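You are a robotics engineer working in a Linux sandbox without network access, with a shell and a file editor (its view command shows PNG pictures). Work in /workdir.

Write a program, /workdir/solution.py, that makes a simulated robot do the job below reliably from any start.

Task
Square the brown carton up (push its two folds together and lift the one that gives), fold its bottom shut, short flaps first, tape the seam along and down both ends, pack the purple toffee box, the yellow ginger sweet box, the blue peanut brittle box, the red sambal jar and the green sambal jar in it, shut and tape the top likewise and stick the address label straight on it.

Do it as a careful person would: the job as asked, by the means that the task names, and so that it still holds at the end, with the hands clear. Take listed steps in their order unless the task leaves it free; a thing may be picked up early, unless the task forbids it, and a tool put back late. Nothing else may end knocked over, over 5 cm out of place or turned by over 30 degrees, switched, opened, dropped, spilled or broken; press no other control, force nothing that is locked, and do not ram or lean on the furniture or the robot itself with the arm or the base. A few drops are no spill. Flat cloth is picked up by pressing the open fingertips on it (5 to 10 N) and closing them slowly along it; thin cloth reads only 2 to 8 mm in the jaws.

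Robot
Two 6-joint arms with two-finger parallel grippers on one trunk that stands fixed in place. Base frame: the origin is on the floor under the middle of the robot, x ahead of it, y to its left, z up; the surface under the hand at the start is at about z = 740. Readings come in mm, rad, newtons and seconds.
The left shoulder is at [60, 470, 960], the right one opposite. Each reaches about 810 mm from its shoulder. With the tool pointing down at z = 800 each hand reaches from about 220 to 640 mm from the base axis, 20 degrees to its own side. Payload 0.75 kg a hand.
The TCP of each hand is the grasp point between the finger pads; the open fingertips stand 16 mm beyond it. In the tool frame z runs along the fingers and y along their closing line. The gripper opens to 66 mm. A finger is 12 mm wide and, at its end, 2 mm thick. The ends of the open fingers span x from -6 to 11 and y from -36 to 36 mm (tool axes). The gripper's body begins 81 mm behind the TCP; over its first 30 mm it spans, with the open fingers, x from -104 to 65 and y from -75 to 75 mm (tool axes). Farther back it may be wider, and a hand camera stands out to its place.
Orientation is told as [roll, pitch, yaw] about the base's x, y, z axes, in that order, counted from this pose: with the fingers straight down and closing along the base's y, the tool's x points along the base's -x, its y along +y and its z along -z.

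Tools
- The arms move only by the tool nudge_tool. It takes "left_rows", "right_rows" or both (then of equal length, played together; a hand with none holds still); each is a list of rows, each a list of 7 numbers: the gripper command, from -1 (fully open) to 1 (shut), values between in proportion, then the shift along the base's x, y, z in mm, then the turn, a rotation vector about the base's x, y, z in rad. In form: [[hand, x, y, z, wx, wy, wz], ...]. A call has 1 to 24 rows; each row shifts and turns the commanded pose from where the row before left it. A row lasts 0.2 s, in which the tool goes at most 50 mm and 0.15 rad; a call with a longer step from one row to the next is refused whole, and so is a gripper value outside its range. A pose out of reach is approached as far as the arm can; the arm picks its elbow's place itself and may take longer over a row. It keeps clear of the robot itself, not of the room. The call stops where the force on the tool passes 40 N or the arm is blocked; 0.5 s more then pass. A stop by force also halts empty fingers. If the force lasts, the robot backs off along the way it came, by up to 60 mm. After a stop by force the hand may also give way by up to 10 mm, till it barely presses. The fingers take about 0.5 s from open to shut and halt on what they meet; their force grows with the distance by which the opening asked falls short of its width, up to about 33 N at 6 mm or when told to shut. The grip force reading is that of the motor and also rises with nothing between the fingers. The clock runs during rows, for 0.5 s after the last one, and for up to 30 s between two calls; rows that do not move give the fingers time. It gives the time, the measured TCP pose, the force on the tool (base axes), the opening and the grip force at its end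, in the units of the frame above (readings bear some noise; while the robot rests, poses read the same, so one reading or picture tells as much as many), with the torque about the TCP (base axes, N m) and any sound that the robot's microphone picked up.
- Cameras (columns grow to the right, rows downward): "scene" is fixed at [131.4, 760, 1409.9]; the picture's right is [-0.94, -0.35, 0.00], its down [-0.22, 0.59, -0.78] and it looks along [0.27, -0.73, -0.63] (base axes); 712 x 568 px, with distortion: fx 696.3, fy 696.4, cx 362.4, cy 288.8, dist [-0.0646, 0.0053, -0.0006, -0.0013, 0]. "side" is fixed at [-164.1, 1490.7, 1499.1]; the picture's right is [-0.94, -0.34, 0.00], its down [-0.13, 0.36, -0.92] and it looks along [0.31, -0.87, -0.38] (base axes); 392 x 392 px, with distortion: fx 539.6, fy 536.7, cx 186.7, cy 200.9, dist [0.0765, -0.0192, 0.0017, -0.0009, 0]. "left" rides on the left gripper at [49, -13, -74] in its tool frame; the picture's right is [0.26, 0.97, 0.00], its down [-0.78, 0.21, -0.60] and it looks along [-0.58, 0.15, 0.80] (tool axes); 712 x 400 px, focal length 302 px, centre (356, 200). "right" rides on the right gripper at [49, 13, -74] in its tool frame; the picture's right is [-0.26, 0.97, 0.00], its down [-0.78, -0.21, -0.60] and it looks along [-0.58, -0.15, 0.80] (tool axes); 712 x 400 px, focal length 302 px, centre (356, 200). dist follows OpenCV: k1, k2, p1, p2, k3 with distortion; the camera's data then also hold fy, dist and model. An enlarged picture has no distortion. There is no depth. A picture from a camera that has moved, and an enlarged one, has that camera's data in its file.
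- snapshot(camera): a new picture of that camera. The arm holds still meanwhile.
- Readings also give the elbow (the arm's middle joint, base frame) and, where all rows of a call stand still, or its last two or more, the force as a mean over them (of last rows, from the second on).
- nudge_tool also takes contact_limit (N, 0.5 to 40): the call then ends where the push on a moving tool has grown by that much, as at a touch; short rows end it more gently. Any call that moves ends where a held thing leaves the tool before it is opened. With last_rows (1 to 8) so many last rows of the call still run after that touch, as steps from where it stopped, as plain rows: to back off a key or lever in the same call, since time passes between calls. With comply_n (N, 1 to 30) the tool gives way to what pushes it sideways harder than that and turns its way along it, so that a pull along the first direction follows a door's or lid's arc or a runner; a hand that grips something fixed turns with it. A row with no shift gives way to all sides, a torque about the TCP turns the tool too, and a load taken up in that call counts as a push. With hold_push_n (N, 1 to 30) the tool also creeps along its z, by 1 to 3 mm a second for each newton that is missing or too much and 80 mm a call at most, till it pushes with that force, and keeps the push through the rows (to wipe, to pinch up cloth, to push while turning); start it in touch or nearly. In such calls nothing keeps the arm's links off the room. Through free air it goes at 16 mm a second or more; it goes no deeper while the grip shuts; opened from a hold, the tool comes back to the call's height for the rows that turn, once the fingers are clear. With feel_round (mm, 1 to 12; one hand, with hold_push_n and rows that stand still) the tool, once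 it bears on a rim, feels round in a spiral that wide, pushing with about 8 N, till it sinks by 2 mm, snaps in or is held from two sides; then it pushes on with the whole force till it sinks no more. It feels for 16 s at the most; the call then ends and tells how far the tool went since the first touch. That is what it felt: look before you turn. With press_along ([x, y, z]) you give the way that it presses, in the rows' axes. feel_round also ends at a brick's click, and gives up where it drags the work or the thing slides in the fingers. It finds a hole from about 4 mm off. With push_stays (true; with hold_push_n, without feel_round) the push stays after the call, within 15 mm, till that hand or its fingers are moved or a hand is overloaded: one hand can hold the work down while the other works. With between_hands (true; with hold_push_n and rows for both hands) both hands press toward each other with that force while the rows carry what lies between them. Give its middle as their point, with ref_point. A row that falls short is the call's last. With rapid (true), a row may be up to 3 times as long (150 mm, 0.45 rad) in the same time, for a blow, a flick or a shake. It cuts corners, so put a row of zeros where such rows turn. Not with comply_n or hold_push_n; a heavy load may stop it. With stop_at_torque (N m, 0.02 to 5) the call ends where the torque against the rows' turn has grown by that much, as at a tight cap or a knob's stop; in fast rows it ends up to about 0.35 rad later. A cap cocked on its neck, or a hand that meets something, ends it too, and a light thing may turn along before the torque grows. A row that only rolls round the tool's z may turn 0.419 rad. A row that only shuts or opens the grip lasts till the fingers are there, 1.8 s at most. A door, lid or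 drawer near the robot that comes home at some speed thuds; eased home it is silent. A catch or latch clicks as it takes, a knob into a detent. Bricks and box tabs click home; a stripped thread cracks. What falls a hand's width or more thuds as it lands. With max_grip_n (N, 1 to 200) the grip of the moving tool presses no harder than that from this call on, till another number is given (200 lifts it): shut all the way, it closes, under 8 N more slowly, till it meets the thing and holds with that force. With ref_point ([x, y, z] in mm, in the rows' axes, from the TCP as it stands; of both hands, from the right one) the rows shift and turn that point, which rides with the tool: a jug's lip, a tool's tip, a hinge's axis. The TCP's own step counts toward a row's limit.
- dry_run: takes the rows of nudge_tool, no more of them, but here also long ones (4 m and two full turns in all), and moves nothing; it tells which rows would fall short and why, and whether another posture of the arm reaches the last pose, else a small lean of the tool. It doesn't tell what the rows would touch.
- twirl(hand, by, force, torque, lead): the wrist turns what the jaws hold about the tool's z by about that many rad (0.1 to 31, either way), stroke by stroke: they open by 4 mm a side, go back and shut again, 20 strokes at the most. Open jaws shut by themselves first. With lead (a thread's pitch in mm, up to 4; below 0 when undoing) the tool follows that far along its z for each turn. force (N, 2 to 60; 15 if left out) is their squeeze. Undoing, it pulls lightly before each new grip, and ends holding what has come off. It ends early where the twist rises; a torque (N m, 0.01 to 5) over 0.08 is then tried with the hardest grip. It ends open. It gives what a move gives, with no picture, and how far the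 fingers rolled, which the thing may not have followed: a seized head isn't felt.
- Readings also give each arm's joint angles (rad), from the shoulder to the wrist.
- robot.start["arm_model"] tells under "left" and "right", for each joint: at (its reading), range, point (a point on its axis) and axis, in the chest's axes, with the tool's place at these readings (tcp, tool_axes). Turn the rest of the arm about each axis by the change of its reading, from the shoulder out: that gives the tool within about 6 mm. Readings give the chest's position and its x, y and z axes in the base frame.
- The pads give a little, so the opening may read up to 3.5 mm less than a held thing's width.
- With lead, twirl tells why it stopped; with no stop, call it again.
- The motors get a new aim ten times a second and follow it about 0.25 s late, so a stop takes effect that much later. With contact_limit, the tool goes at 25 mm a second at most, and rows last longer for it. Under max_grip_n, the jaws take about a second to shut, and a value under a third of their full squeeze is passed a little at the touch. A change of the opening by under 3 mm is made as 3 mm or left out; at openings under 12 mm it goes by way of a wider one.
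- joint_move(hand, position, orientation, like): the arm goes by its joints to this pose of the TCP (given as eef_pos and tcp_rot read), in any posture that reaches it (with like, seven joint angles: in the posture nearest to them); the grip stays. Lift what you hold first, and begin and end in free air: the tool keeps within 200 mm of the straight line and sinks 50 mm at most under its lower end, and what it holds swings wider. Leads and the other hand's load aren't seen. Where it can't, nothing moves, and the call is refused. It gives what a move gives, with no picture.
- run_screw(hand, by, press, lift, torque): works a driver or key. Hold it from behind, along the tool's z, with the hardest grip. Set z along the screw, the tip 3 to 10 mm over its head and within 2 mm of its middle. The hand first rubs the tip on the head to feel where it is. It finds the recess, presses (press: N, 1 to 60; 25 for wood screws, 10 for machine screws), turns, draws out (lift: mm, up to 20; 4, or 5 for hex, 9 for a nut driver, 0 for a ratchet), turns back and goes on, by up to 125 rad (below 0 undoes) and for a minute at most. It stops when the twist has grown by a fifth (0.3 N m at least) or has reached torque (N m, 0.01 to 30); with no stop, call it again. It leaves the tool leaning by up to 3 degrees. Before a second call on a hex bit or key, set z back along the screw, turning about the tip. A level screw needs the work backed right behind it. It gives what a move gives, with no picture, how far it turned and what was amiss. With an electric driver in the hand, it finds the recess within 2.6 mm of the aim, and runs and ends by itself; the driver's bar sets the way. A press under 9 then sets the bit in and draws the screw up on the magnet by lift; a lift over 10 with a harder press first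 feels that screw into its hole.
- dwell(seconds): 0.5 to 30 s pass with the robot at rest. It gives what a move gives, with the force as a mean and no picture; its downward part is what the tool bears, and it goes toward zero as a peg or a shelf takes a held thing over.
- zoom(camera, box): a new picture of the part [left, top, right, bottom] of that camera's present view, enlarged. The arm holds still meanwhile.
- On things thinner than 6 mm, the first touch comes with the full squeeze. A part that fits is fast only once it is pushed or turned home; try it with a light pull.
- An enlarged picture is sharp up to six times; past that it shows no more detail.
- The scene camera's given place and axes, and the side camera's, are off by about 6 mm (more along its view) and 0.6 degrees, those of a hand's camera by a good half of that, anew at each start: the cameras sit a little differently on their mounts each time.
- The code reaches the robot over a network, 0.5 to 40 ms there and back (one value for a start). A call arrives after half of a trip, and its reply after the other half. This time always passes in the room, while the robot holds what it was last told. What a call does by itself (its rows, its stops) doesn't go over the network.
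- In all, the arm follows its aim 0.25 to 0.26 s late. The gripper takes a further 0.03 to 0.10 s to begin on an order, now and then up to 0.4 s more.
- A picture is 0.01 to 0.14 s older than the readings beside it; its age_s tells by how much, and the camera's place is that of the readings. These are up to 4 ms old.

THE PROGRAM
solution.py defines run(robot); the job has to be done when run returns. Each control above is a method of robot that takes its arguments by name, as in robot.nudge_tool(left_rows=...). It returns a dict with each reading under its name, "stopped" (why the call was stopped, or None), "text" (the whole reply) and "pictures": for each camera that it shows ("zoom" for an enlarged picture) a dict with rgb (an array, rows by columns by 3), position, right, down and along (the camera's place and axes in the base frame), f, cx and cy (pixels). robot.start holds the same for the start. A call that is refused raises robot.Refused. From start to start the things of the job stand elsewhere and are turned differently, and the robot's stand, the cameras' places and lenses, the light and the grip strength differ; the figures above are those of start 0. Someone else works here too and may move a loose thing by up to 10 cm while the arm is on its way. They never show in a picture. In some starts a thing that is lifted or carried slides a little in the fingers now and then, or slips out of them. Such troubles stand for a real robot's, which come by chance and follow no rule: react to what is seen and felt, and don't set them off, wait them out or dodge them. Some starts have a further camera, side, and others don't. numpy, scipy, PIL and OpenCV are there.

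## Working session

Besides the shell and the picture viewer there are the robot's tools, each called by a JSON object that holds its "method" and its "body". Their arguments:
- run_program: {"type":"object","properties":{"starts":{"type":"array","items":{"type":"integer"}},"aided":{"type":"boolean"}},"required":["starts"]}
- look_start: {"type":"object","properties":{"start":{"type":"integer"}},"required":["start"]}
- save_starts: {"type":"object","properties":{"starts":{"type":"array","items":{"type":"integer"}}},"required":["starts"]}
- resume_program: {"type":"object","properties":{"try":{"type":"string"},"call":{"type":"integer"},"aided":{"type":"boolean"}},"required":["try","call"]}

Start 0 reads:
time: 0.0
left_eef_pos: [348.7, 231.3, 1020.3]
left_tcp_rot: [0.014, 0.016, -0.002]
left_contact_force: [0.7, 0.1, 0.1]
left_wrist_torque: [-0.01, 0.03, -0.01]
left_grip_width: 66.0
left_finger_force: 0.1
left_joint angles: [0.691, 0.073, 0.0, 1.614, 0.0, 1.477, 0.689]
left_elbow: [122.0, 418.0, 1255.0]
right_eef_pos: [343.8, -71.9, 990.5]
right_tcp_rot: [-0.019, 0.014, 0.007]
right_contact_force: [0.2, 0.8, 0.1]
right_wrist_torque: [0.01, 0.0, -0.04]
right_grip_width: 66.0
right_finger_force: 0.0
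right_joint angles: [0.951, 0.49, 0.0, 1.101, 0.0, 1.574, 0.944]
right_elbow: [173.2, -312.0, 1196.0]
chest position: [0.1, -0.0, 960.1]
chest axes: [[1.0, 0.0, 0.0], [0.0, 1.0, 0.0], [0.0, 0.0, 1.0]]
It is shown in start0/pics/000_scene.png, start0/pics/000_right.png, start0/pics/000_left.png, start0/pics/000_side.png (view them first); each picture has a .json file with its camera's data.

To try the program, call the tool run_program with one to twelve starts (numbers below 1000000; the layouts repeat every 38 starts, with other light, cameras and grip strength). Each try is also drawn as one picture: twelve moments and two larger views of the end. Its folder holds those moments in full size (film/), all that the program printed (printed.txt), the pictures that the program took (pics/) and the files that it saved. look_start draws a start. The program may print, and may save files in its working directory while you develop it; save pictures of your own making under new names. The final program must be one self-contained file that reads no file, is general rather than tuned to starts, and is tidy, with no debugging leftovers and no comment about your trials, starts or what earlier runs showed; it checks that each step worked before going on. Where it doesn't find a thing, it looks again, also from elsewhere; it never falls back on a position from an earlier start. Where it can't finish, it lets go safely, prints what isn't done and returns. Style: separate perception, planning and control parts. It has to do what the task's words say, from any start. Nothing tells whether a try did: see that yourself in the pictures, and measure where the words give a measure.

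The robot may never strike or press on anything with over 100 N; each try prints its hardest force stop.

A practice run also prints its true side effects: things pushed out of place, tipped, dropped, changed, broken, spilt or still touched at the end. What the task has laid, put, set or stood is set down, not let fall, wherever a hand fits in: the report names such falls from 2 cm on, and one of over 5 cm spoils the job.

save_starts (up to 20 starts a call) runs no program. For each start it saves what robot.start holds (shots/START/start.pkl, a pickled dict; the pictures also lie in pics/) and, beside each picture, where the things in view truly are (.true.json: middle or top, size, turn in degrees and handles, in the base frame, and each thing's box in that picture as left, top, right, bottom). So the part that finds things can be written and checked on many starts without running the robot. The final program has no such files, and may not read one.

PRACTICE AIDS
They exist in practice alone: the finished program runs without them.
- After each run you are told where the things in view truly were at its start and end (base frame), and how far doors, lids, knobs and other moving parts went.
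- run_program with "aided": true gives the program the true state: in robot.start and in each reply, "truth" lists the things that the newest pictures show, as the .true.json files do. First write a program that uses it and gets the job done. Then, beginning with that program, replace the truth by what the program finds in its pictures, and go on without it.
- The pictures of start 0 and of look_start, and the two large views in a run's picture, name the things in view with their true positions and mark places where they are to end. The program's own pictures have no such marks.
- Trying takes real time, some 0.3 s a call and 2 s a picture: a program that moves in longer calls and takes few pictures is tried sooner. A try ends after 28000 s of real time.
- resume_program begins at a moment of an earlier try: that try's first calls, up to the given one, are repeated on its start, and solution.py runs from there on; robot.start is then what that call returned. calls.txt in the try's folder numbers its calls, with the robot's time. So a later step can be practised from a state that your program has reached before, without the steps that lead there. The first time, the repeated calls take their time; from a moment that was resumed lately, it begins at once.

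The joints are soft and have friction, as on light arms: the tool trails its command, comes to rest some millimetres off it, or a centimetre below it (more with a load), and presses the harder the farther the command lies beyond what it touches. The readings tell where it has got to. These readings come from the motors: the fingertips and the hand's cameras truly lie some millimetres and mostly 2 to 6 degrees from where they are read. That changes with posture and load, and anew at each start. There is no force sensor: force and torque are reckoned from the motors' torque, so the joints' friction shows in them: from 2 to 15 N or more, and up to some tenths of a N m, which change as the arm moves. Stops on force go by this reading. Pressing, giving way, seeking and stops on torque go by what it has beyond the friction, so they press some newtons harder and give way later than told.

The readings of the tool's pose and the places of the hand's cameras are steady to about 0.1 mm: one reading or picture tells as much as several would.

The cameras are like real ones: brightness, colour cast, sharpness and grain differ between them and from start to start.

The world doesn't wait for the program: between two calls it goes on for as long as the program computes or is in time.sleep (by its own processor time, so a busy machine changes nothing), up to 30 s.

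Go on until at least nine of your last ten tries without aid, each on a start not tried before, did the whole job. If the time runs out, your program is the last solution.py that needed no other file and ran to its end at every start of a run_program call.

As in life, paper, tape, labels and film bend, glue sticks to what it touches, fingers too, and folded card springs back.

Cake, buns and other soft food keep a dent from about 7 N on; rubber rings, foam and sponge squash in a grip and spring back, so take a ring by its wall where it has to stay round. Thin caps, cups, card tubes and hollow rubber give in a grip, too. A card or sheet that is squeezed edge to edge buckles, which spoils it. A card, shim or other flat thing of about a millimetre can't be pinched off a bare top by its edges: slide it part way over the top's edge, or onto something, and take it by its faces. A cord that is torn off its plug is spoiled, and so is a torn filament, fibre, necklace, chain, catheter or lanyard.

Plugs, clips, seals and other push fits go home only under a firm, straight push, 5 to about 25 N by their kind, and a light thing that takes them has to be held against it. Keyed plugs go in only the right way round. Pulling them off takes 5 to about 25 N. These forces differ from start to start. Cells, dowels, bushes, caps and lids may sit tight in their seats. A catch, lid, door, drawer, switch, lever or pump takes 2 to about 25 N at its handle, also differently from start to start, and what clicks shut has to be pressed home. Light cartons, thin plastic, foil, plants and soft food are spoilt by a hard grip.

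```bash
cd /workdir; ls -laR . | head -50; cat start0/pics/*.json; nproc; free -g; python3 -V
```

```text
.:
total 16
drwxr-xr-x  4 agent agent 4096 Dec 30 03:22 .
drwxr-xr-x 22 root  root  4096 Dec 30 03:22 ..
drwxr-xr-x  2 agent agent 4096 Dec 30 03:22 pics
drwxr-xr-x  3 agent agent 4096 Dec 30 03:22 start0

./pics:
total 8
drwxr-xr-x 2 agent agent 4096 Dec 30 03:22 .
drwxr-xr-x 4 agent agent 4096 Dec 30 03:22 ..

./start0:
total 12
drwxr-xr-x 3 agent agent 4096 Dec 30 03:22 .
drwxr-xr-x 4 agent agent 4096 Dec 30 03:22 ..
drwxr-xr-x 2 agent agent 4096 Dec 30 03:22 pics

./start0/pics:
total 1608
drwxr-xr-x 2 agent agent   4096 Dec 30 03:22 .
drwxr-xr-x 3 agent agent   4096 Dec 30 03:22 ..
-rw-r--r-- 1 agent agent    194 Jan  1  1970 000_left.json
-rw-r--r-- 1 agent agent 417069 Jan  1  1970 000_left.png
-rw-r--r-- 1 agent agent    197 Jan  1  1970 000_right.json
-rw-r--r-- 1 agent agent 389228 Jan  1  1970 000_right.png
-rw-r--r-- 1 agent agent    274 Jan  1  1970 000_scene.json
-rw-r--r-- 1 agent agent 575884 Jan  1  1970 000_scene.png
-rw-r--r-- 1 agent agent    277 Jan  1  1970 000_side.json
-rw-r--r-- 1 agent agent 232513 Jan  1  1970 000_side.png
{"position": [301.7, 217.6, 1096.3], "right": [-0.256, 0.9665, 0.0161], "down": [0.7849, 0.198, 0.5871], "along": [0.5642, 0.1629, -0.8094], "f": 301.5, "cx": 356.0, "cy": 200.0, "age_s": 0.015}{"position": [296.1, -57.4, 1065.5], "right": [0.2479, 0.9685, -0.0241], "down": [0.7856, -0.1864, 0.5901], "along": [0.5669, -0.1652, -0.807], "f": 301.5, "cx": 356.0, "cy": 200.0, "age_s": 0.026}{"position": [131.4, 760.0, 1409.9], "right": [-0.9378, -0.3472, 0.0], "down": [-0.2171, 0.5863, -0.7804], "along": [0.271, -0.7319, -0.6252], "f": 696.3, "cx": 362.4, "cy": 288.8, "fy": 696.4, "dist": [-0.0646, 0.0053, -0.0006, -0.0013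, 0], "model": "radial", "age_s": 0.1}{"position": [-164.1, 1490.7, 1499.1], "right": [-0.942, -0.3355, 0.0], "down": [-0.1278, 0.3587, -0.9247], "along": [0.3102, -0.8711, -0.3808], "f": 539.6, "cx": 186.7, "cy": 200.9, "fy": 536.7, "dist": [0.0765, -0.0192, 0.0017, -0.0009, 0], "model": "radial", "age_s": 0.078}2
               total        used        free      shared  buff/cache   available
Mem:               3           0           3           0           0           3
Swap:              0           0           0
Python 3.13.15
```

View /workdir/start0/pics/000_scene.png

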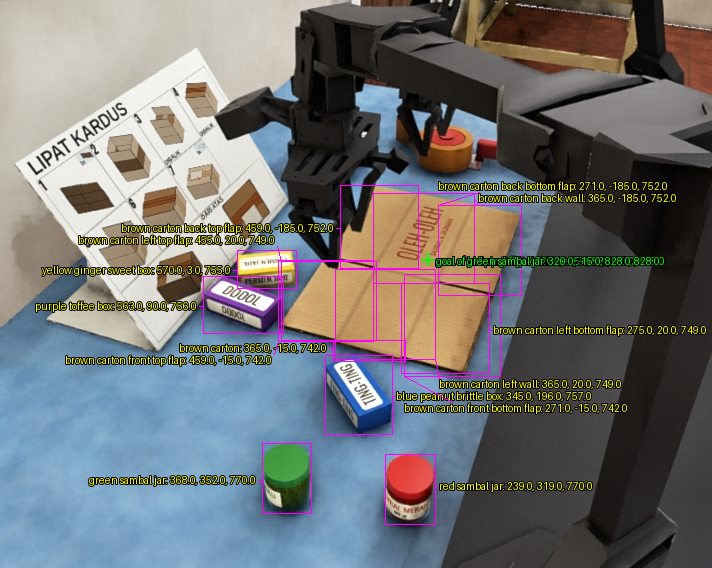

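View /workdir/start0/pics/000_right.png

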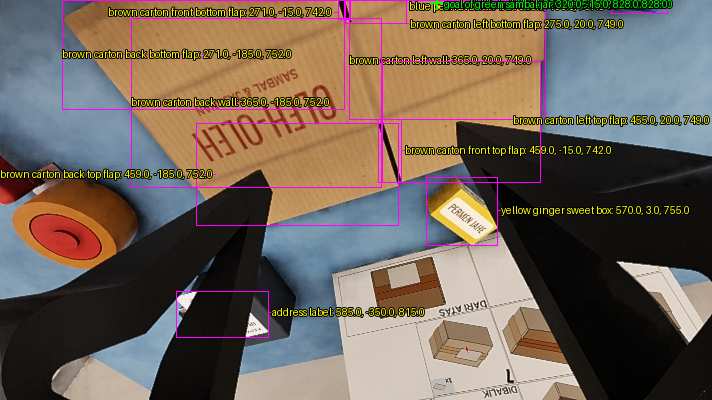

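View /workdir/start0/pics/000_left.png

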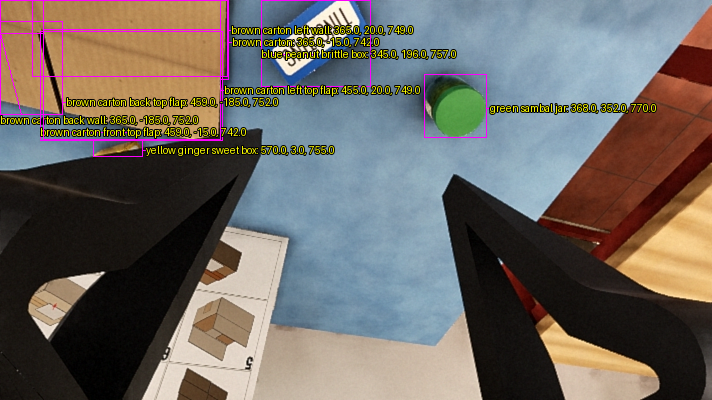

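View /workdir/start0/pics/000_side.png

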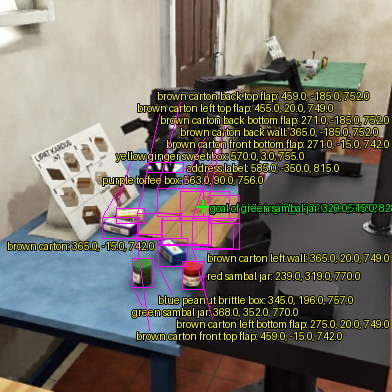

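{"method": "save_starts", "body": {"starts": [0,1,2,3,4,5,6,7,8,9,10,11,12,13,14,15,16,17,18,19]}}

```text
shots/0: start.pkl, pics/000_scene.true.json, pics/000_right.true.json, pics/000_left.true.json, pics/000_side.true.json
shots/1: start.pkl, pics/000_scene.true.json, pics/000_right.true.json, pics/000_left.true.json, pics/000_side.true.json
shots/2: start.pkl, pics/000_scene.true.json, pics/000_right.true.json, pics/000_left.true.json, pics/000_side.true.json
shots/3: start.pkl, pics/000_scene.true.json, pics/000_right.true.json, pics/000_left.true.json, pics/000_side.true.json
shots/4: start.pkl, pics/000_scene.true.json, pics/000_right.true.json, pics/000_left.true.json, pics/000_side.true.json
shots/5: start.pkl, pics/000_scene.true.json, pics/000_right.true.json, pics/000_left.true.json, pics/000_side.true.json
shots/6: start.pkl, pics/000_scene.true.json, pics/000_right.true.json, pics/000_left.true.json, pics/000_side.true.json
shots/7: start.pkl, pics/000_scene.true.json, pics/000_right.true.json, pics/000_left.true.json, pics/000_side.true.json
shots/8: start.pkl, pics/000_scene.true.json, pics/000_right.true.json, pics/000_left.true.json, pics/000_side.true.json
shots/9: start.pkl, pics/000_scene.true.json, pics/000_right.true.json, pics/000_left.true.json, pics/000_side.true.json
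shots/10: start.pkl, pics/000_scene.true.json, pics/000_right.true.json, pics/000_left.true.json, pics/000_side.true.json
shots/11: start.pkl, pics/000_scene.true.json, pics/000_right.true.json, pics/000_left.true.json, pics/000_side.true.json
shots/12: start.pkl, pics/000_scene.true.json, pics/000_right.true.json, pics/000_left.true.json, pics/000_side.true.json
shots/13: start.pkl, pics/000_scene.true.json, pics/000_right.true.json, pics/000_left.true.json, pics/000_side.true.json
shots/14: start.pkl, pics/000_scene.true.json, pics/000_right.true.json, pics/000_left.true.json, pics/000_side.true.json
shots/15: start.pkl, pics/000_scene.true.json, pics/000_right.true.json, pics/000_left.true.json, pics/000_side.true.json
shots/16: start.pkl, pics/000_scene.true.json, pics/000_right.true.json, pics/000_left.true.json, pics/000_side.true.json
shots/17: start.pkl, pics/000_scene.true.json, pics/000_right.true.json, pics/000_left.true.json, pics/000_side.true.json
shots/18: start.pkl, pics/000_scene.true.json, pics/000_right.true.json, pics/000_left.true.json, pics/000_side.true.json
shots/19: start.pkl, pics/000_scene.true.json, pics/000_right.true.json, pics/000_left.true.json, pics/000_side.true.json
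```

{"method": "look_start", "body": {"start": 1}}

```text
time: 0.0
left_eef_pos: [267.3, 111.1, 1067.8]
left_tcp_rot: [0.017, 0.01, -0.003]
left_contact_force: [0.6, 0.5, 0.3]
left_wrist_torque: [0.0, 0.0, -0.05]
left_grip_width: 66.0
left_finger_force: 0.1
left_joint angles: [1.047, 0.206, 0.0, 1.276, 0.002, 1.679, 1.042]
left_elbow: [120.1, 366.0, 1241.0]
right_eef_pos: [318.9, -152.4, 1055.9]
right_tcp_rot: [-0.017, 0.014, 0.004]
right_contact_force: [-0.5, 0.8, -0.4]
right_wrist_torque: [-0.01, 0.0, 0.03]
right_grip_width: 66.0
right_finger_force: 0.0
right_joint angles: [0.887, 0.187, 0.0, 1.344, 0.0, 1.632, 0.881]
right_elbow: [132.0, -380.9, 1244.0]
chest position: [0.0, -0.1, 960.1]
chest axes: [[1.0, -0.0002, 0.0], [0.0002, 1.0, 0.0], [0.0, 0.0, 1.0]]
pictures: runs/002_start1/pics/000_scene.png, runs/002_start1/pics/000_right.png, runs/002_start1/pics/000_left.png, runs/002_start1/pics/000_side.png
```

{"method": "save_starts", "body": {"starts": [20,21,22,23,24,25,26,27,28,29,30,31,32,33,34,35,36,37]}}

```text
shots/20: start.pkl, pics/000_scene.true.json, pics/000_right.true.json, pics/000_left.true.json, pics/000_side.true.json
shots/21: start.pkl, pics/000_scene.true.json, pics/000_right.true.json, pics/000_left.true.json, pics/000_side.true.json
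shots/22: start.pkl, pics/000_scene.true.json, pics/000_right.true.json, pics/000_left.true.json, pics/000_side.true.json
shots/23: start.pkl, pics/000_scene.true.json, pics/000_right.true.json, pics/000_left.true.json, pics/000_side.true.json
shots/24: start.pkl, pics/000_scene.true.json, pics/000_right.true.json, pics/000_left.true.json, pics/000_side.true.json
shots/25: start.pkl, pics/000_scene.true.json, pics/000_right.true.json, pics/000_left.true.json, pics/000_side.true.json
shots/26: start.pkl, pics/000_scene.true.json, pics/000_right.true.json, pics/000_left.true.json, pics/000_side.true.json
shots/27: start.pkl, pics/000_scene.true.json, pics/000_right.true.json, pics/000_left.true.json, pics/000_side.true.json
shots/28: start.pkl, pics/000_scene.true.json, pics/000_right.true.json, pics/000_left.true.json, pics/000_side.true.json
shots/29: start.pkl, pics/000_scene.true.json, pics/000_right.true.json, pics/000_left.true.json, pics/000_side.true.json
shots/30: start.pkl, pics/000_scene.true.json, pics/000_right.true.json, pics/000_left.true.json, pics/000_side.true.json
shots/31: start.pkl, pics/000_scene.true.json, pics/000_right.true.json, pics/000_left.true.json, pics/000_side.true.json
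shots/32: start.pkl, pics/000_scene.true.json, pics/000_right.true.json, pics/000_left.true.json, pics/000_side.true.json
shots/33: start.pkl, pics/000_scene.true.json, pics/000_right.true.json, pics/000_left.true.json, pics/000_side.true.json
shots/34: start.pkl, pics/000_scene.true.json, pics/000_right.true.json, pics/000_left.true.json, pics/000_side.true.json
shots/35: start.pkl, pics/000_scene.true.json, pics/000_right.true.json, pics/000_left.true.json, pics/000_side.true.json
shots/36: start.pkl, pics/000_scene.true.json, pics/000_right.true.json, pics/000_left.true.json, pics/000_side.true.json
shots/37: start.pkl, pics/000_scene.true.json, pics/000_right.true.json, pics/000_left.true.json, pics/000_side.true.json
```

```bash
cd /workdir; ls shots/0 shots/0/pics; cat shots/0/pics/000_scene.true.json | python3 -m json.tool --compact; echo; cat shots/0/pics/000_right.true.json; python3 -c "
import pickle
d=pickle.load(open('shots/0/start.pkl','rb'))
for k,v in d.items():
    if k!='pictures': print(k,':',v)
for k,v in d['pictures'].items(): print(k,{a:(b if a!='rgb' else b.shape) for a,b in v.items()})
"; pip list 2>/dev/null
```

```text
shots/0:
pics
start.pkl

shots/0/pics:
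000_left.json
000_left.png
000_left.true.json
000_right.json
000_right.png
000_right.true.json
000_scene.json
000_scene.png
000_scene.true.json
000_side.json
000_side.png
000_side.true.json
{"time_s":0.0,"things":[{"name":"brown carton","centre":[365.0,-15.0,742.0],"size":[240.0,101.0,4.0],"yaw":-90.0,"tilt":0,"foot_top_z":[740.0,743.0],"box":[333,340,405,361]},{"name":"purple toffee box","centre":[563.0,90.0,756.0],"size":[105.0,48.0,32.0],"yaw":173.0,"tilt":0,"foot_top_z":[740.0,772.0],"box":[203,276,283,333]},{"name":"brown carton inside","top":[320.0,-15.0,828.0],"size":[228.0,158.0],"yaw":-90.0},{"name":"yellow ginger sweet box","centre":[570.0,3.0,755.0],"size":[85.0,50.0,30.0],"yaw":31.0,"tilt":0,"foot_top_z":[740.0,770.0],"box":[237,250,296,288]},{"name":"blue peanut brittle box","centre":[345.0,196.0,757.0],"size":[95.0,45.0,35.0],"yaw":-42.0,"tilt":0,"foot_top_z":[740.0,775.0],"box":[325,355,392,434]},{"name":"red sambal jar","centre":[239.0,319.0,770.0],"size":[51.0,51.0,60.0],"yaw":177.0,"tilt":0,"foot_top_z":[740.0,800.0],"box":[385,454,435,524]},{"name":"green sambal jar","centre":[368.0,352.0,770.0],"size":[51.0,51.0,60.0],"yaw":102.0,"tilt":0,"foot_top_z":[740.0,800.0],"box":[262,443,311,513]},{"name":"address label","centre":[585.0,-350.0,815.0],"size":[76.0,114.0,0.0],"yaw":-90.0,"tilt":0,"foot_top_z":[814.0,816.0]},{"name":"brown carton left wall","centre":[365.0,20.0,749.0],"moves":"turns","axis":[-1.0,0.0,0.0],"pivot":[365.0,-65.0,750.0],"now":2.0,"shut_open":[90.0,0.0],"box":[335,269,435,359]},{"name":"brown carton front bottom flap","centre":[271.0,-15.0,742.0],"handles":[[236.0,24.0,742.0]],"moves":"turns","axis":[0.0,1.0,0.0],"pivot":[314.0,-15.0,742.0],"now":0.0,"shut_open":[90.0,0.0],"box":[404,274,500,376]},{"name":"brown carton left bottom flap","centre":[275.0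,20.0,749.0],"handles":[[240.0,-7.0,750.0]],"moves":"turns","axis":[0.0,-1.0,0.03],"pivot":[318.0,20.0,749.0],"now":0.0,"shut_open":[90.0,0.0],"box":[401,283,489,373]},{"name":"brown carton back wall","centre":[365.0,-185.0,752.0],"moves":"turns","axis":[-1.0,0.0,0.0],"pivot":[365.0,-305.0,750.0],"now":178.0,"shut_open":[90.0,0.0],"box":[373,193,474,283]},{"name":"brown carton back bottom flap","centre":[271.0,-185.0,752.0],"handles":[[236.0,-224.0,752.0]],"moves":"turns","axis":[0.0,-1.0,0.0],"pivot":[314.0,-185.0,752.0],"now":0.0,"shut_open":[90.0,0.0],"box":[438,205,521,295]},{"name":"brown carton front top flap","centre":[459.0,-15.0,742.0],"handles":[[494.0,-15.0,742.0]],"moves":"turns","axis":[0.0,-1.0,0.0],"pivot":[416.0,-15.0,742.0],"now":0.0,"shut_open":[90.0,0.0],"box":[278,260,373,341]},{"name":"brown carton left top flap","centre":[455.0,20.0,749.0],"handles":[[490.0,20.0,749.0]],"moves":"turns","axis":[0.0,1.0,-0.03],"pivot":[412.0,20.0,749.0],"now":0.0,"shut_open":[90.0,0.0],"box":[281,261,376,340]},{"name":"brown carton back top flap","centre":[459.0,-185.0,752.0],"handles":[[494.0,-185.0,752.0]],"moves":"turns","axis":[0.0,1.0,0.0],"pivot":[416.0,-185.0,752.0],"now":0.0,"shut_open":[90.0,0.0],"box":[340,185,418,268]}]}

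{"time_s": 0.0, "things": [{"name": "brown carton", "centre": [365.0, -15.0, 742.0], "size": [240.0, 101.0, 4.0], "yaw": -90.0, "tilt": 0, "foot_top_z": [740.0, 743.0]}, {"name": "purple toffee box", "centre": [563.0, 90.0, 756.0], "size": [105.0, 48.0, 32.0], "yaw": 173.0, "tilt": 0, "foot_top_z": [740.0, 772.0]}, {"name": "brown carton inside", "top": [320.0, -15.0, 828.0], "size": [228.0, 158.0], "yaw": -90.0}, {"name": "yellow ginger sweet box", "centre": [570.0, 3.0, 755.0], "size": [85.0, 50.0, 30.0], "yaw": 31.0, "tilt": 0, "foot_top_z": [740.0, 770.0], "box": [426, 177, 497, 245]}, {"name": "blue peanut brittle box", "centre": [345.0, 196.0, 757.0], "size": [95.0, 45.0, 35.0], "yaw": -42.0, "tilt": 0, "foot_top_z": [740.0, 775.0], "box": [611, 0, 667, 13]}, {"name": "red sambal jar", "centre": [239.0, 319.0, 770.0], "size": [51.0, 51.0, 60.0], "yaw": 177.0, "tilt": 0, "foot_top_z": [740.0, 800.0]}, {"name": "green sambal jar", "centre": [368.0, 352.0, 770.0], "size": [51.0, 51.0, 60.0], "yaw": 102.0, "tilt": 0, "foot_top_z": [740.0, 800.0]}, {"name": "address label", "centre": [585.0, -350.0, 815.0], "size": [76.0, 114.0, 0.0], "yaw": -90.0, "tilt": 0, "foot_top_z": [814.0, 816.0], "box": [176, 291, 268, 337]}, {"name": "brown carton left wall", "centre": [365.0, 20.0, 749.0], "moves": "turns", "axis": [-1.0, 0.0, 0.0], "pivot": [365.0, -65.0, 750.0], "now": 2.0, "shut_open": [90.0, 0.0], "box": [349, 0, 545, 119]}, {"name": "brown carton front bottom flap", "centre": [271.0, -15.0, 742.0], "handles": [[236.0, 24.0, 742.0]], "moves": "turns", "axis": [0.0, 1.0, 0.0], "pivot": [314.0, -15.0, 742.0], "now": 0.0, "shut_open": [90.0, 0.0], "box": [338, 0, 350, 19]}, {"name": "brown carton left bottom flap", "centre": [275.0, 20.0, 749.0], "handles": [[240.0, -7.0, 750.0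]], "moves": "turns", "axis": [0.0, -1.0, 0.03], "pivot": [318.0, 20.0, 749.0], "now": 0.0, "shut_open": [90.0, 0.0], "box": [345, 0, 406, 23]}, {"name": "brown carton back wall", "centre": [365.0, -185.0, 752.0], "moves": "turns", "axis": [-1.0, 0.0, 0.0], "pivot": [365.0, -305.0, 750.0], "now": 178.0, "shut_open": [90.0, 0.0], "box": [131, 18, 381, 187]}, {"name": "brown carton back bottom flap", "centre": [271.0, -185.0, 752.0], "handles": [[236.0, -224.0, 752.0]], "moves": "turns", "axis": [0.0, -1.0, 0.0], "pivot": [314.0, -185.0, 752.0], "now": 0.0, "shut_open": [90.0, 0.0], "box": [62, 0, 344, 109]}, {"name": "brown carton front top flap", "centre": [459.0, -15.0, 742.0], "handles": [[494.0, -15.0, 742.0]], "moves": "turns", "axis": [0.0, -1.0, 0.0], "pivot": [416.0, -15.0, 742.0], "now": 0.0, "shut_open": [90.0, 0.0], "box": [378, 119, 401, 182]}, {"name": "brown carton left top flap", "centre": [455.0, 20.0, 749.0], "handles": [[490.0, 20.0, 749.0]], "moves": "turns", "axis": [0.0, 1.0, -0.03], "pivot": [412.0, 20.0, 749.0], "now": 0.0, "shut_open": [90.0, 0.0], "box": [382, 61, 540, 182]}, {"name": "brown carton back top flap", "centre": [459.0, -185.0, 752.0], "handles": [[494.0, -185.0, 752.0]], "moves": "turns", "axis": [0.0, 1.0, 0.0], "pivot": [416.0, -185.0, 752.0], "now": 0.0, "shut_open": [90.0, 0.0], "box": [196, 123, 398, 225]}]}stopped : None
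text : time: 0.0
left_eef_pos: [348.7, 231.3, 1020.3]
left_tcp_rot: [0.014, 0.016, -0.002]
left_contact_force: [0.7, 0.1, 0.1]
left_wrist_torque: [-0.01, 0.03, -0.01]
left_grip_width: 66.0
left_finger_force: 0.1
left_joint angles: [0.691, 0.073, 0.0, 1.614, 0.0, 1.477, 0.689]
left_elbow: [122.0, 418.0, 1255.0]
right_eef_pos: [343.8, -71.9, 990.5]
right_tcp_rot: [-0.019, 0.014, 0.007]
right_contact_force: [0.2, 0.8, 0.1]
right_wrist_torque: [0.01, 0.0, -0.04]
right_grip_width: 66.0
right_finger_force: 0.0
right_joint angles: [0.951, 0.49, 0.0, 1.101, 0.0, 1.574, 0.944]
right_elbow: [173.2, -312.0, 1196.0]
chest position: [0.1, -0.0, 960.1]
chest axes: [[1.0, 0.0, 0.0], [0.0, 1.0, 0.0], [0.0, 0.0, 1.0]]
time : 0.0
left_eef_pos : [348.7, 231.3, 1020.3]
left_tcp_rot : [0.014, 0.016, -0.002]
left_contact_force : [0.7, 0.1, 0.1]
left_wrist_torque : [-0.01, 0.03, -0.01]
left_grip_width : 66.0
left_finger_force : 0.1
left_joint angles : [0.691, 0.073, 0.0, 1.614, 0.0, 1.477, 0.689]
left_elbow : [122.0, 418.0, 1255.0]
right_eef_pos : [343.8, -71.9, 990.5]
right_tcp_rot : [-0.019, 0.014, 0.007]
right_contact_force : [0.2, 0.8, 0.1]
right_wrist_torque : [0.01, 0.0, -0.04]
right_grip_width : 66.0
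right_finger_force : 0.0
right_joint angles : [0.951, 0.49, 0.0, 1.101, 0.0, 1.574, 0.944]
right_elbow : [173.2, -312.0, 1196.0]
chest position : [0.1, -0.0, 960.1]
chest axes : [[1.0, 0.0, 0.0], [0.0, 1.0, 0.0], [0.0, 0.0, 1.0]]
arm_model : {'left': {'at': [0.69167, 0.07243, 0.0, 1.61478, -0.0007, 1.47637, 0.68906], 'range': [[-3.05433, 3.05433], [-1.81514, 1.22173], [0.0, 0.0], [0.03491, 3.10669], [-3.05433, 3.05433], [-1.8326, 2.19911], [-3.05433, 3.05433]], 'point': [[60.0, 470.0, -48.0], [60.0, 470.0, 0.0], [60.0, 470.0, 0.0], [122.5, 418.3, 294.9], [275.5, 291.6, 271.7], [352.0, 228.2, 260.1], [350.3, 229.8, 155.4]], 'axis': [[0.0, 0.0, -1.0], [0.6378, 0.7702, 0.0], [0.0, 0.0, 0.0], [0.6378, 0.7702, 0.0], [-0.765, 0.6335, 0.1161], [0.6378, 0.7702, 0.0007], [0.0164, -0.0145, 0.9998]], 'slides': [False, False, False, False, False, False, False], 'tcp': [348.8, 231.1, 60.4], 'tool_axes': [[-0.9999, 0.0018, 0.0157], [0.002, 0.9999, 0.0145], [-0.0156, 0.0145, -0.9998]]}, 'right': {'at': [0.95103, 0.49114, 0.0, 1.10078, 0.0007, 1.57394, 0.94387], 'range': [[-3.05433, 3.05433], [-1.81514, 1.22173], [0.0, 0.0], [0.03491, 3.10669], [-3.05433, 3.05433], [-1.8326, 2.19911], [-3.05433, 3.05433]], 'point': [[60.0, -470.0, -48.1], [60.0, -470.0, 0.0], [60.0, -470.0, 0.0], [172.7, -312.1, 236.4], [288.8, -149.3, 232.2], [346.9, -67.9, 230.1], [345.4, -70.0, 125.4]], 'axis': [[0.0, 0.0, 1.0], [-0.814, 0.5808, 0.0], [0.0, 0.0, 0.0], [-0.814, 0.5808, 0.0], [0.5807, 0.8139, -0.0212], [-0.814, 0.5808, 0.0006], [-0.0147, -0.0195, -0.9997]], 'slides': [False, False, False, False, False, False, False], 'tcp': [344.0, -71.8, 30.4], 'tool_axes': [[-0.9999, -0.0063, 0.014], [-0.0066, 0.9998, -0.0194], [-0.0139, -0.0195, -0.9997]]}}
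scene {'position': array([ 131.4,  760. , 1409.9]), 'right': array([-0.9378, -0.3472,  0.    ]), 'down': array([-0.2171,  0.5863, -0.7804]), 'along': array([ 0.271 , -0.7319, -0.6252]), 'f': 696.3, 'cx': 362.4, 'cy': 288.8, 'fy': 696.4, 'dist': array([-0.0646,  0.0053, -0.0006, -0.0013,  0.    ]), 'model': 'radial', 'age_s': 0.1, 'rgb': (568, 712, 3)}
right {'position': array([ 296.1,  -57.4, 1065.5]), 'right': array([ 0.2479,  0.9685, -0.0241]), 'down': array([ 0.7856, -0.1864,  0.5901]), 'along': array([ 0.5669, -0.1652, -0.807 ]), 'f': 301.5, 'cx': 356.0, 'cy': 200.0, 'age_s': 0.026, 'rgb': (400, 712, 3)}
left {'position': array([ 301.7,  217.6, 1096.3]), 'right': array([-0.256 ,  0.9665,  0.0161]), 'down': array([0.7849, 0.198 , 0.5871]), 'along': array([ 0.5642,  0.1629, -0.8094]), 'f': 301.5, 'cx': 356.0, 'cy': 200.0, 'age_s': 0.015, 'rgb': (400, 712, 3)}
side {'position': array([-164.1, 1490.7, 1499.1]), 'right': array([-0.942 , -0.3355,  0.    ]), 'down': array([-0.1278,  0.3587, -0.9247]), 'along': array([ 0.3102, -0.8711, -0.3808]), 'f': 539.6, 'cx': 186.7, 'cy': 200.9, 'fy': 536.7, 'dist': array([ 0.0765, -0.0192,  0.0017, -0.0009,  0.    ]), 'model': 'radial', 'age_s': 0.078, 'rgb': (392, 392, 3)}
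```

View /workdir/runs/002_start1/pics/000_scene.png

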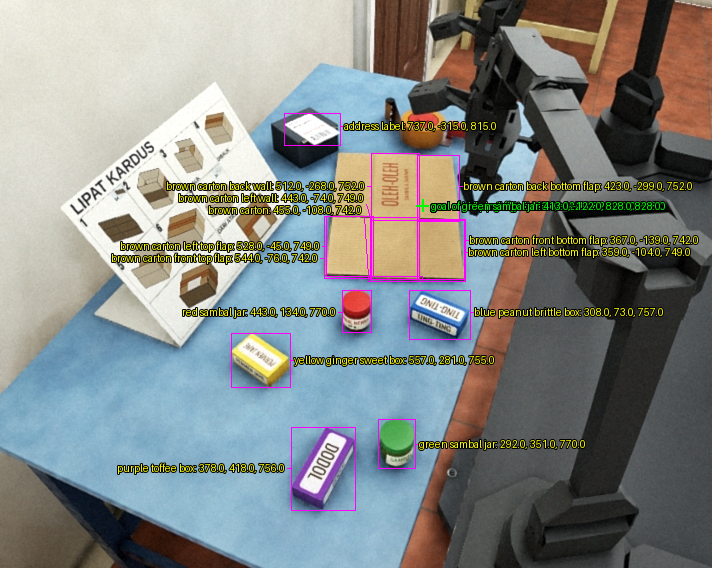

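```bash
cd /workdir; mkdir -p dev; cat > dev/tab.py <<'E'
import json,glob,pickle
for s in range(38):
    th={}
    for f in glob.glob(f'shots/{s}/pics/*.true.json'):
        for t in json.load(open(f))['things']: th[t['name']]=t
    d=pickle.load(open(f'shots/{s}/start.pkl','rb'))
    out=[]
    for n in th:
        if 'flap' in n or 'wall' in n: continue
        t=th[n]
        c=t.get('centre',t.get('top'))
        out.append(f"{n.split()[0][:3]}{n.split()[-1][:3]}({c[0]:.0f},{c[1]:.0f},{t['yaw']:.0f})")
    print(s,' '.join(sorted(out)), th['brown carton']['size'], th['brown carton']['foot_top_z'], list(d['pictures']), d['pictures']['scene']['position'])
E
python3 dev/tab.py; python3 -c "
import cv2,scipy,numpy;print(cv2.__version__,scipy.__version__,numpy.__version__)"; python3 -c "import matplotlib" ; python3 -c "import mujoco"; which gcc g++
```

```text
0 addlab(585,-350,-90) blubox(345,196,-42) brocar(365,-15,-90) broins(320,-15,-90) grejar(368,352,102) purbox(563,90,173) redjar(239,319,177) yelbox(570,3,31) [240.0, 101.0, 4.0] [740.0, 743.0] ['scene', 'right', 'left', 'side'] [ 131.4  760.  1409.9]
1 addlab(737,-315,-116) blubox(308,73,-8) brocar(455,-108,-71) broins(413,-122,-71) grejar(292,351,-108) purbox(378,418,86) redjar(443,134,-176) yelbox(557,281,-16) [240.0, 101.0, 4.0] [740.0, 743.0] ['scene', 'right', 'left', 'side'] [ 189.3  770.9 1551.8]
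2 addlab(631,-363,-82) blubox(552,-2,-112) brocar(337,-20,-61) broins(298,-42,-61) grejar(231,329,174) purbox(322,398,-110) redjar(426,192,108) yelbox(569,267,-171) [240.0, 101.0, 4.0] [740.0, 743.0] ['scene', 'right', 'left', 'side'] [-115.1 -642.1 2019.3]
3 addlab(623,-304,-113) blubox(524,213,12) brocar(414,-7,-85) broins(370,-11,-85) grejar(258,315,127) purbox(335,192,-92) redjar(260,163,-19) yelbox(447,317,-151) [240.0, 101.0, 4.0] [740.0, 743.0] ['scene', 'right', 'left', 'side'] [ 856.1 -247.5 1685.4]
4 addlab(715,-410,-106) blubox(608,136,156) brocar(393,-76,-79) broins(350,-85,-79) grejar(321,322,-142) purbox(389,123,-176) redjar(565,51,-9) yelbox(456,285,-115) [240.0, 101.0, 4.0] [740.0, 743.0] ['scene', 'right', 'left', 'side'] [ 151.3  675.2 1540.6]
5 addlab(699,-217,-97) blubox(462,274,102) brocar(384,76,-90) broins(339,76,-90) grejar(255,310,-14) purbox(337,301,-96) redjar(565,380,-54) yelbox(416,471,91) [240.0, 101.0, 4.0] [740.0, 743.0] ['scene', 'right', 'left', 'side'] [  94.4 -392.2 1717.4]
6 addlab(676,-249,-113) blubox(533,297,-169) brocar(424,54,-89) broins(379,53,-89) grejar(438,317,94) purbox(296,373,-163) redjar(247,484,144) yelbox(328,241,-37) [240.0, 101.0, 4.0] [740.0, 743.0] ['scene', 'right', 'left', 'side'] [ 141.7  144.2 1865.2]
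7 addlab(726,-375,-120) blubox(361,319,117) brocar(372,-102,-96) broins(327,-98,-96) grejar(299,138,164) purbox(584,219,-150) redjar(389,163,9) yelbox(484,56,103) [240.0, 101.0, 4.0] [740.0, 743.0] ['scene', 'right', 'left', 'side'] [ 111.1 -733.2 1565.6]
8 addlab(585,-250,-90) blubox(307,348,-36) brocar(365,85,-90) broins(320,85,-90) grejar(346,254,117) purbox(285,479,-48) redjar(404,423,-14) yelbox(498,409,23) [240.0, 101.0, 4.0] [740.0, 743.0] ['scene', 'right', 'left', 'side'] [ 149.1  910.2 1419. ]
9 addlab(611,-388,-126) blubox(379,209,-57) brocar(270,-83,-71) broins(228,-98,-71) grejar(218,349,-147) purbox(532,26,106) redjar(245,184,-107) yelbox(412,319,168) [240.0, 101.0, 4.0] [740.0, 743.0] ['scene', 'right', 'left', 'side'] [ 614.4  596.2 1643. ]
10 addlab(710,-342,-57) blubox(563,210,83) brocar(404,-87,-121) broins(365,-64,-121) grejar(337,338,6) purbox(356,176,-50) redjar(251,119,-10) yelbox(457,298,115) [240.0, 101.0, 4.0] [740.0, 743.0] ['scene', 'right', 'left', 'side'] [ 765.   435.3 1711.6]
11 addlab(660,-364,-123) blubox(418,384,-144) brocar(439,-113,-110) broins(397,-97,-110) grejar(339,273,-178) purbox(433,137,-166) redjar(593,96,87) yelbox(469,228,12) [240.0, 101.0, 4.0] [740.0, 743.0] ['scene', 'right', 'left', 'side'] [-365.  -783.3 2262.6]
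12 addlab(622,-428,-97) blubox(516,76,168) brocar(282,-74,-85) broins(238,-78,-85) grejar(250,297,-153) purbox(408,164,11) redjar(253,191,123) yelbox(547,-104,70) [240.0, 101.0, 4.0] [740.0, 743.0] ['scene', 'right', 'left', 'side'] [ 307.7  779.1 1417.4]
13 addlab(588,-410,-89) blubox(545,-91,-72) brocar(359,-17,-79) broins(316,-26,-79) carlea(714,31,-95) grejar(251,209,-152) labfee(614,-409,-89) purbox(266,333,169) redgun(367,-561,-12) redjar(485,196,5) yelbox(445,317,28) [240.0, 101.0, 4.0] [740.0, 743.0] ['scene', 'right', 'left', 'side'] [-133.7 -693.1 1634.8]
14 addlab(585,-300,-90) blubox(555,336,47) brocar(365,35,-90) broins(320,35,-90) grejar(237,315,-173) purbox(400,371,-168) redjar(217,404,125) yelbox(448,280,-87) [240.0, 101.0, 4.0] [740.0, 743.0] ['scene', 'right', 'left', 'side'] [-350.5 -905.  2175. ]
15 addlab(713,-378,-56) blubox(613,264,-148) brocar(392,-96,-87) broins(348,-98,-87) grejar(289,107,88) purbox(438,149,-31) redjar(255,226,176) yelbox(385,343,85) [240.0, 101.0, 4.0] [740.0, 743.0] ['scene', 'right', 'left', 'side'] [ 143.6 -764.7 2027.2]
16 addlab(662,-294,-115) blubox(551,180,-35) brocar(381,31,-105) broins(338,43,-105) grejar(249,423,65) purbox(433,294,-61) redjar(319,220,2) yelbox(314,312,5) [240.0, 101.0, 4.0] [740.0, 743.0] ['scene', 'right', 'left', 'side'] [ 217.9  628.8 1721.6]
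17 addlab(656,-359,-58) blubox(449,206,138) brocar(333,-27,-74) broins(290,-40,-74) grejar(570,246,-39) purbox(252,350,-94) redjar(337,174,-113) yelbox(524,93,177) [240.0, 101.0, 4.0] [740.0, 743.0] ['scene', 'right', 'left', 'side'] [ 203.4  784.6 1483.6]
18 addlab(640,-343,-70) blubox(548,44,119) brocar(328,-35,-93) broins(283,-33,-93) grejar(234,314,-11) purbox(547,267,-78) redjar(353,242,-151) yelbox(363,367,105) [240.0, 101.0, 4.0] [740.0, 743.0] ['scene', 'right', 'left', 'side'] [ 399.4  805.  1516.1]
19 addlab(729,-443,-57) blubox(615,86,-154) brocar(441,-87,-94) broins(396,-84,-94) grejar(440,253,-59) purbox(570,316,-124) redjar(367,102,13) yelbox(499,149,-17) [240.0, 101.0, 4.0] [740.0, 743.0] ['scene', 'right', 'left', 'side'] [ 296.9  292.5 1836.4]
20 addlab(710,-319,-64) blubox(506,298,124) brocar(408,31,-101) broins(364,40,-101) grejar(423,498,-12) purbox(402,324,-82) redjar(371,221,78) yelbox(288,250,74) [240.0, 101.0, 4.0] [740.0, 743.0] ['scene', 'right', 'left', 'side'] [ -951.2 -1398.3  2022. ]
21 addlab(585,-250,-90) blubox(316,254,-123) brocar(391,25,-96) broins(347,30,-96) grejar(211,415,-169) purbox(360,397,92) redjar(414,215,174) yelbox(511,232,-31) [240.0, 101.0, 4.0] [740.0, 743.0] ['scene', 'right', 'left', 'side'] [ 200.4  883.  1431.9]
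22 addlab(585,-300,-90) blubox(560,40,58) brocar(365,35,-90) broins(320,35,-90) grejar(242,392,-79) purbox(384,407,53) redjar(556,228,-166) yelbox(420,301,19) [240.0, 101.0, 4.0] [740.0, 743.0] ['scene', 'right', 'left', 'side'] [ 188.   814.9 1518.1]
23 addlab(696,-339,-60) blubox(591,193,132) brocar(420,-36,-76) broins(377,-47,-76) grejar(419,325,134) purbox(552,353,-174) redjar(323,144,141) yelbox(457,200,-36) [240.0, 101.0, 4.0] [740.0, 743.0] ['scene', 'right', 'left', 'side'] [ 822.5  556.4 1595.6]
24 addlab(650,-203,-101) blubox(585,95,8) brocar(363,60,-76) broins(319,49,-76) grejar(502,397,-180) purbox(313,363,84) redgun(496,-403,-9) redjar(386,434,170) yelbox(486,272,117) [240.0, 101.0, 4.0] [740.0, 743.0] ['scene', 'right', 'left', 'side'] [  45.  -689.1 1629.3]
25 addlab(585,-200,-90) blubox(558,445,104) brocar(365,135,-90) broins(320,135,-90) grejar(253,486,-95) purbox(394,378,-52) redjar(390,479,171) yelbox(579,189,-85) [240.0, 101.0, 4.0] [740.0, 743.0] ['scene', 'right', 'left', 'side'] [ -74.   612.7 1637.4]
26 addlab(685,-250,-90) blubox(679,365,179) brocar(465,85,-90) broins(420,85,-90) grejar(319,446,-176) purbox(489,298,-166) redjar(332,299,37) yelbox(442,471,134) [240.0, 101.0, 4.0] [740.0, 743.0] ['scene', 'right', 'left', 'side'] [  57.9  898.9 1393.1]
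27 addlab(738,-374,-90) blubox(609,189,-152) brocar(339,-8,-89) broins(294,-9,-89) grejar(441,231,144) purbox(329,332,-118) redjar(327,185,-138) yelbox(577,68,116) [240.0, 101.0, 4.0] [740.0, 743.0] ['scene', 'right', 'left', 'side'] [  90.8  797.4 1412. ]
28 addlab(673,-350,-116) blubox(550,191,31) brocar(413,-22,-115) broins(373,-3,-115) grejar(537,334,-101) purbox(336,275,43) redjar(248,124,65) yelbox(448,199,101) [240.0, 101.0, 4.0] [740.0, 743.0] ['scene', 'right', 'left', 'side'] [ 810.9  979.2 1654. ]
29 addlab(635,-300,-90) blubox(594,120,-84) brocar(415,35,-90) broins(370,35,-90) grejar(366,315,166) purbox(317,421,-9) redjar(281,260,-49) yelbox(586,281,-110) [240.0, 101.0, 4.0] [740.0, 743.0] ['scene', 'right', 'left', 'side'] [ 233.   835.4 1426. ]
30 addlab(615,-385,-114) blubox(630,230,-94) brocar(384,-43,-93) broins(340,-41,-93) grejar(334,244,92) purbox(474,166,-17) redjar(295,144,180) yelbox(488,290,34) [240.0, 101.0, 4.0] [740.0, 743.0] ['scene', 'right', 'left', 'side'] [ 699.1 -630.4 1599.3]
31 addlab(645,-306,-123) blubox(312,236,-160) brocar(345,25,-93) broins(300,27,-93) grejar(287,412,-29) purbox(391,408,49) redjar(547,40,94) yelbox(430,277,-89) [240.0, 101.0, 4.0] [740.0, 743.0] ['scene', 'right', 'left', 'side'] [ 282.3 -734.7 1517.6]
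32 addlab(684,-312,-99) blubox(556,-81,103) brocar(382,-41,-84) broins(337,-46,-84) carlea(733,45,-94) grejar(491,319,-8) purbox(263,171,-160) redgun(429,-476,29) redjar(261,389,-68) yelbox(329,288,-67) [240.0, 101.0, 4.0] [740.0, 743.0] ['scene', 'right', 'left', 'side'] [ 271.2 -893.2 1612. ]
33 addlab(664,-318,-76) blubox(582,159,-83) brocar(412,-54,-108) broins(369,-40,-108) grejar(340,359,7) purbox(352,207,121) redjar(488,243,-102) yelbox(506,371,27) [240.0, 101.0, 4.0] [740.0, 743.0] ['scene', 'right', 'left', 'side'] [  97.1  580.9 1632.4]
34 addlab(591,-283,-93) blubox(557,260,-33) brocar(388,52,-114) broins(348,71,-114) grejar(272,419,-143) purbox(430,390,167) redjar(249,245,-41) yelbox(405,276,133) [240.0, 101.0, 4.0] [740.0, 743.0] ['scene', 'right', 'left', 'side'] [  88.4  839.4 1418.8]
35 addlab(673,-199,-107) blubox(612,131,93) brocar(376,137,-72) broins(333,123,-72) grejar(613,355,176) purbox(494,465,24) redjar(340,406,-91) yelbox(463,353,-132) [240.0, 101.0, 4.0] [740.0, 743.0] ['scene', 'right', 'left', 'side'] [  73.4  810.1 1499. ]
36 addlab(618,-253,-85) blubox(604,27,-124) brocar(413,-6,-103) broins(369,4,-103) grejar(269,328,25) purbox(412,224,92) redjar(366,360,-142) yelbox(521,357,-32) [240.0, 101.0, 4.0] [740.0, 743.0] ['scene', 'right', 'left', 'side'] [ 255.8  830.6 1394. ]
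37 addlab(618,-354,-81) blubox(341,223,40) brocar(315,-52,-91) broins(270,-52,-91) grejar(316,330,129) purbox(563,-1,-112) redjar(227,219,-94) yelbox(511,250,-46) [240.0, 101.0, 4.0] [740.0, 743.0] ['scene', 'right', 'left', 'side'] [ 164.8 -773.5 1481.5]
4.12.0 1.16.1 2.3.5Traceback (most recent call last):
  File "<string>", line 1, in <module>
    import matplotlib
ModuleNotFoundError: No module named 'matplotlib'
which: no gcc in (/usr/local/sbin:/usr/local/bin:/usr/sbin:/usr/bin:/sbin:/bin)
which: no g++ in (/usr/local/sbin:/usr/local/bin:/usr/sbin:/usr/bin:/sbin:/bin)
```

```bash
cd /workdir; cat > dev/mont.py <<'E'
import pickle,numpy as np,cv2
for k in range(4):
    ims=[]
    for s in range(k*9,k*9+9):
        d=pickle.load(open(f'shots/{s}/start.pkl','rb'))
        im=d['pictures']['scene']['rgb'][:,:,::-1].copy()
        cv2.putText(im,str(s),(10,30),0,1,(0,0,255),2)
        ims.append(cv2.resize(im,(600,480),interpolation=cv2.INTER_AREA))
    cv2.imwrite(f'dev/m{k}.png',np.vstack([np.hstack(ims[i*3:i*3+3]) for i in range(3)]))
E
python3 dev/mont.py
```

```text
(no output)
```

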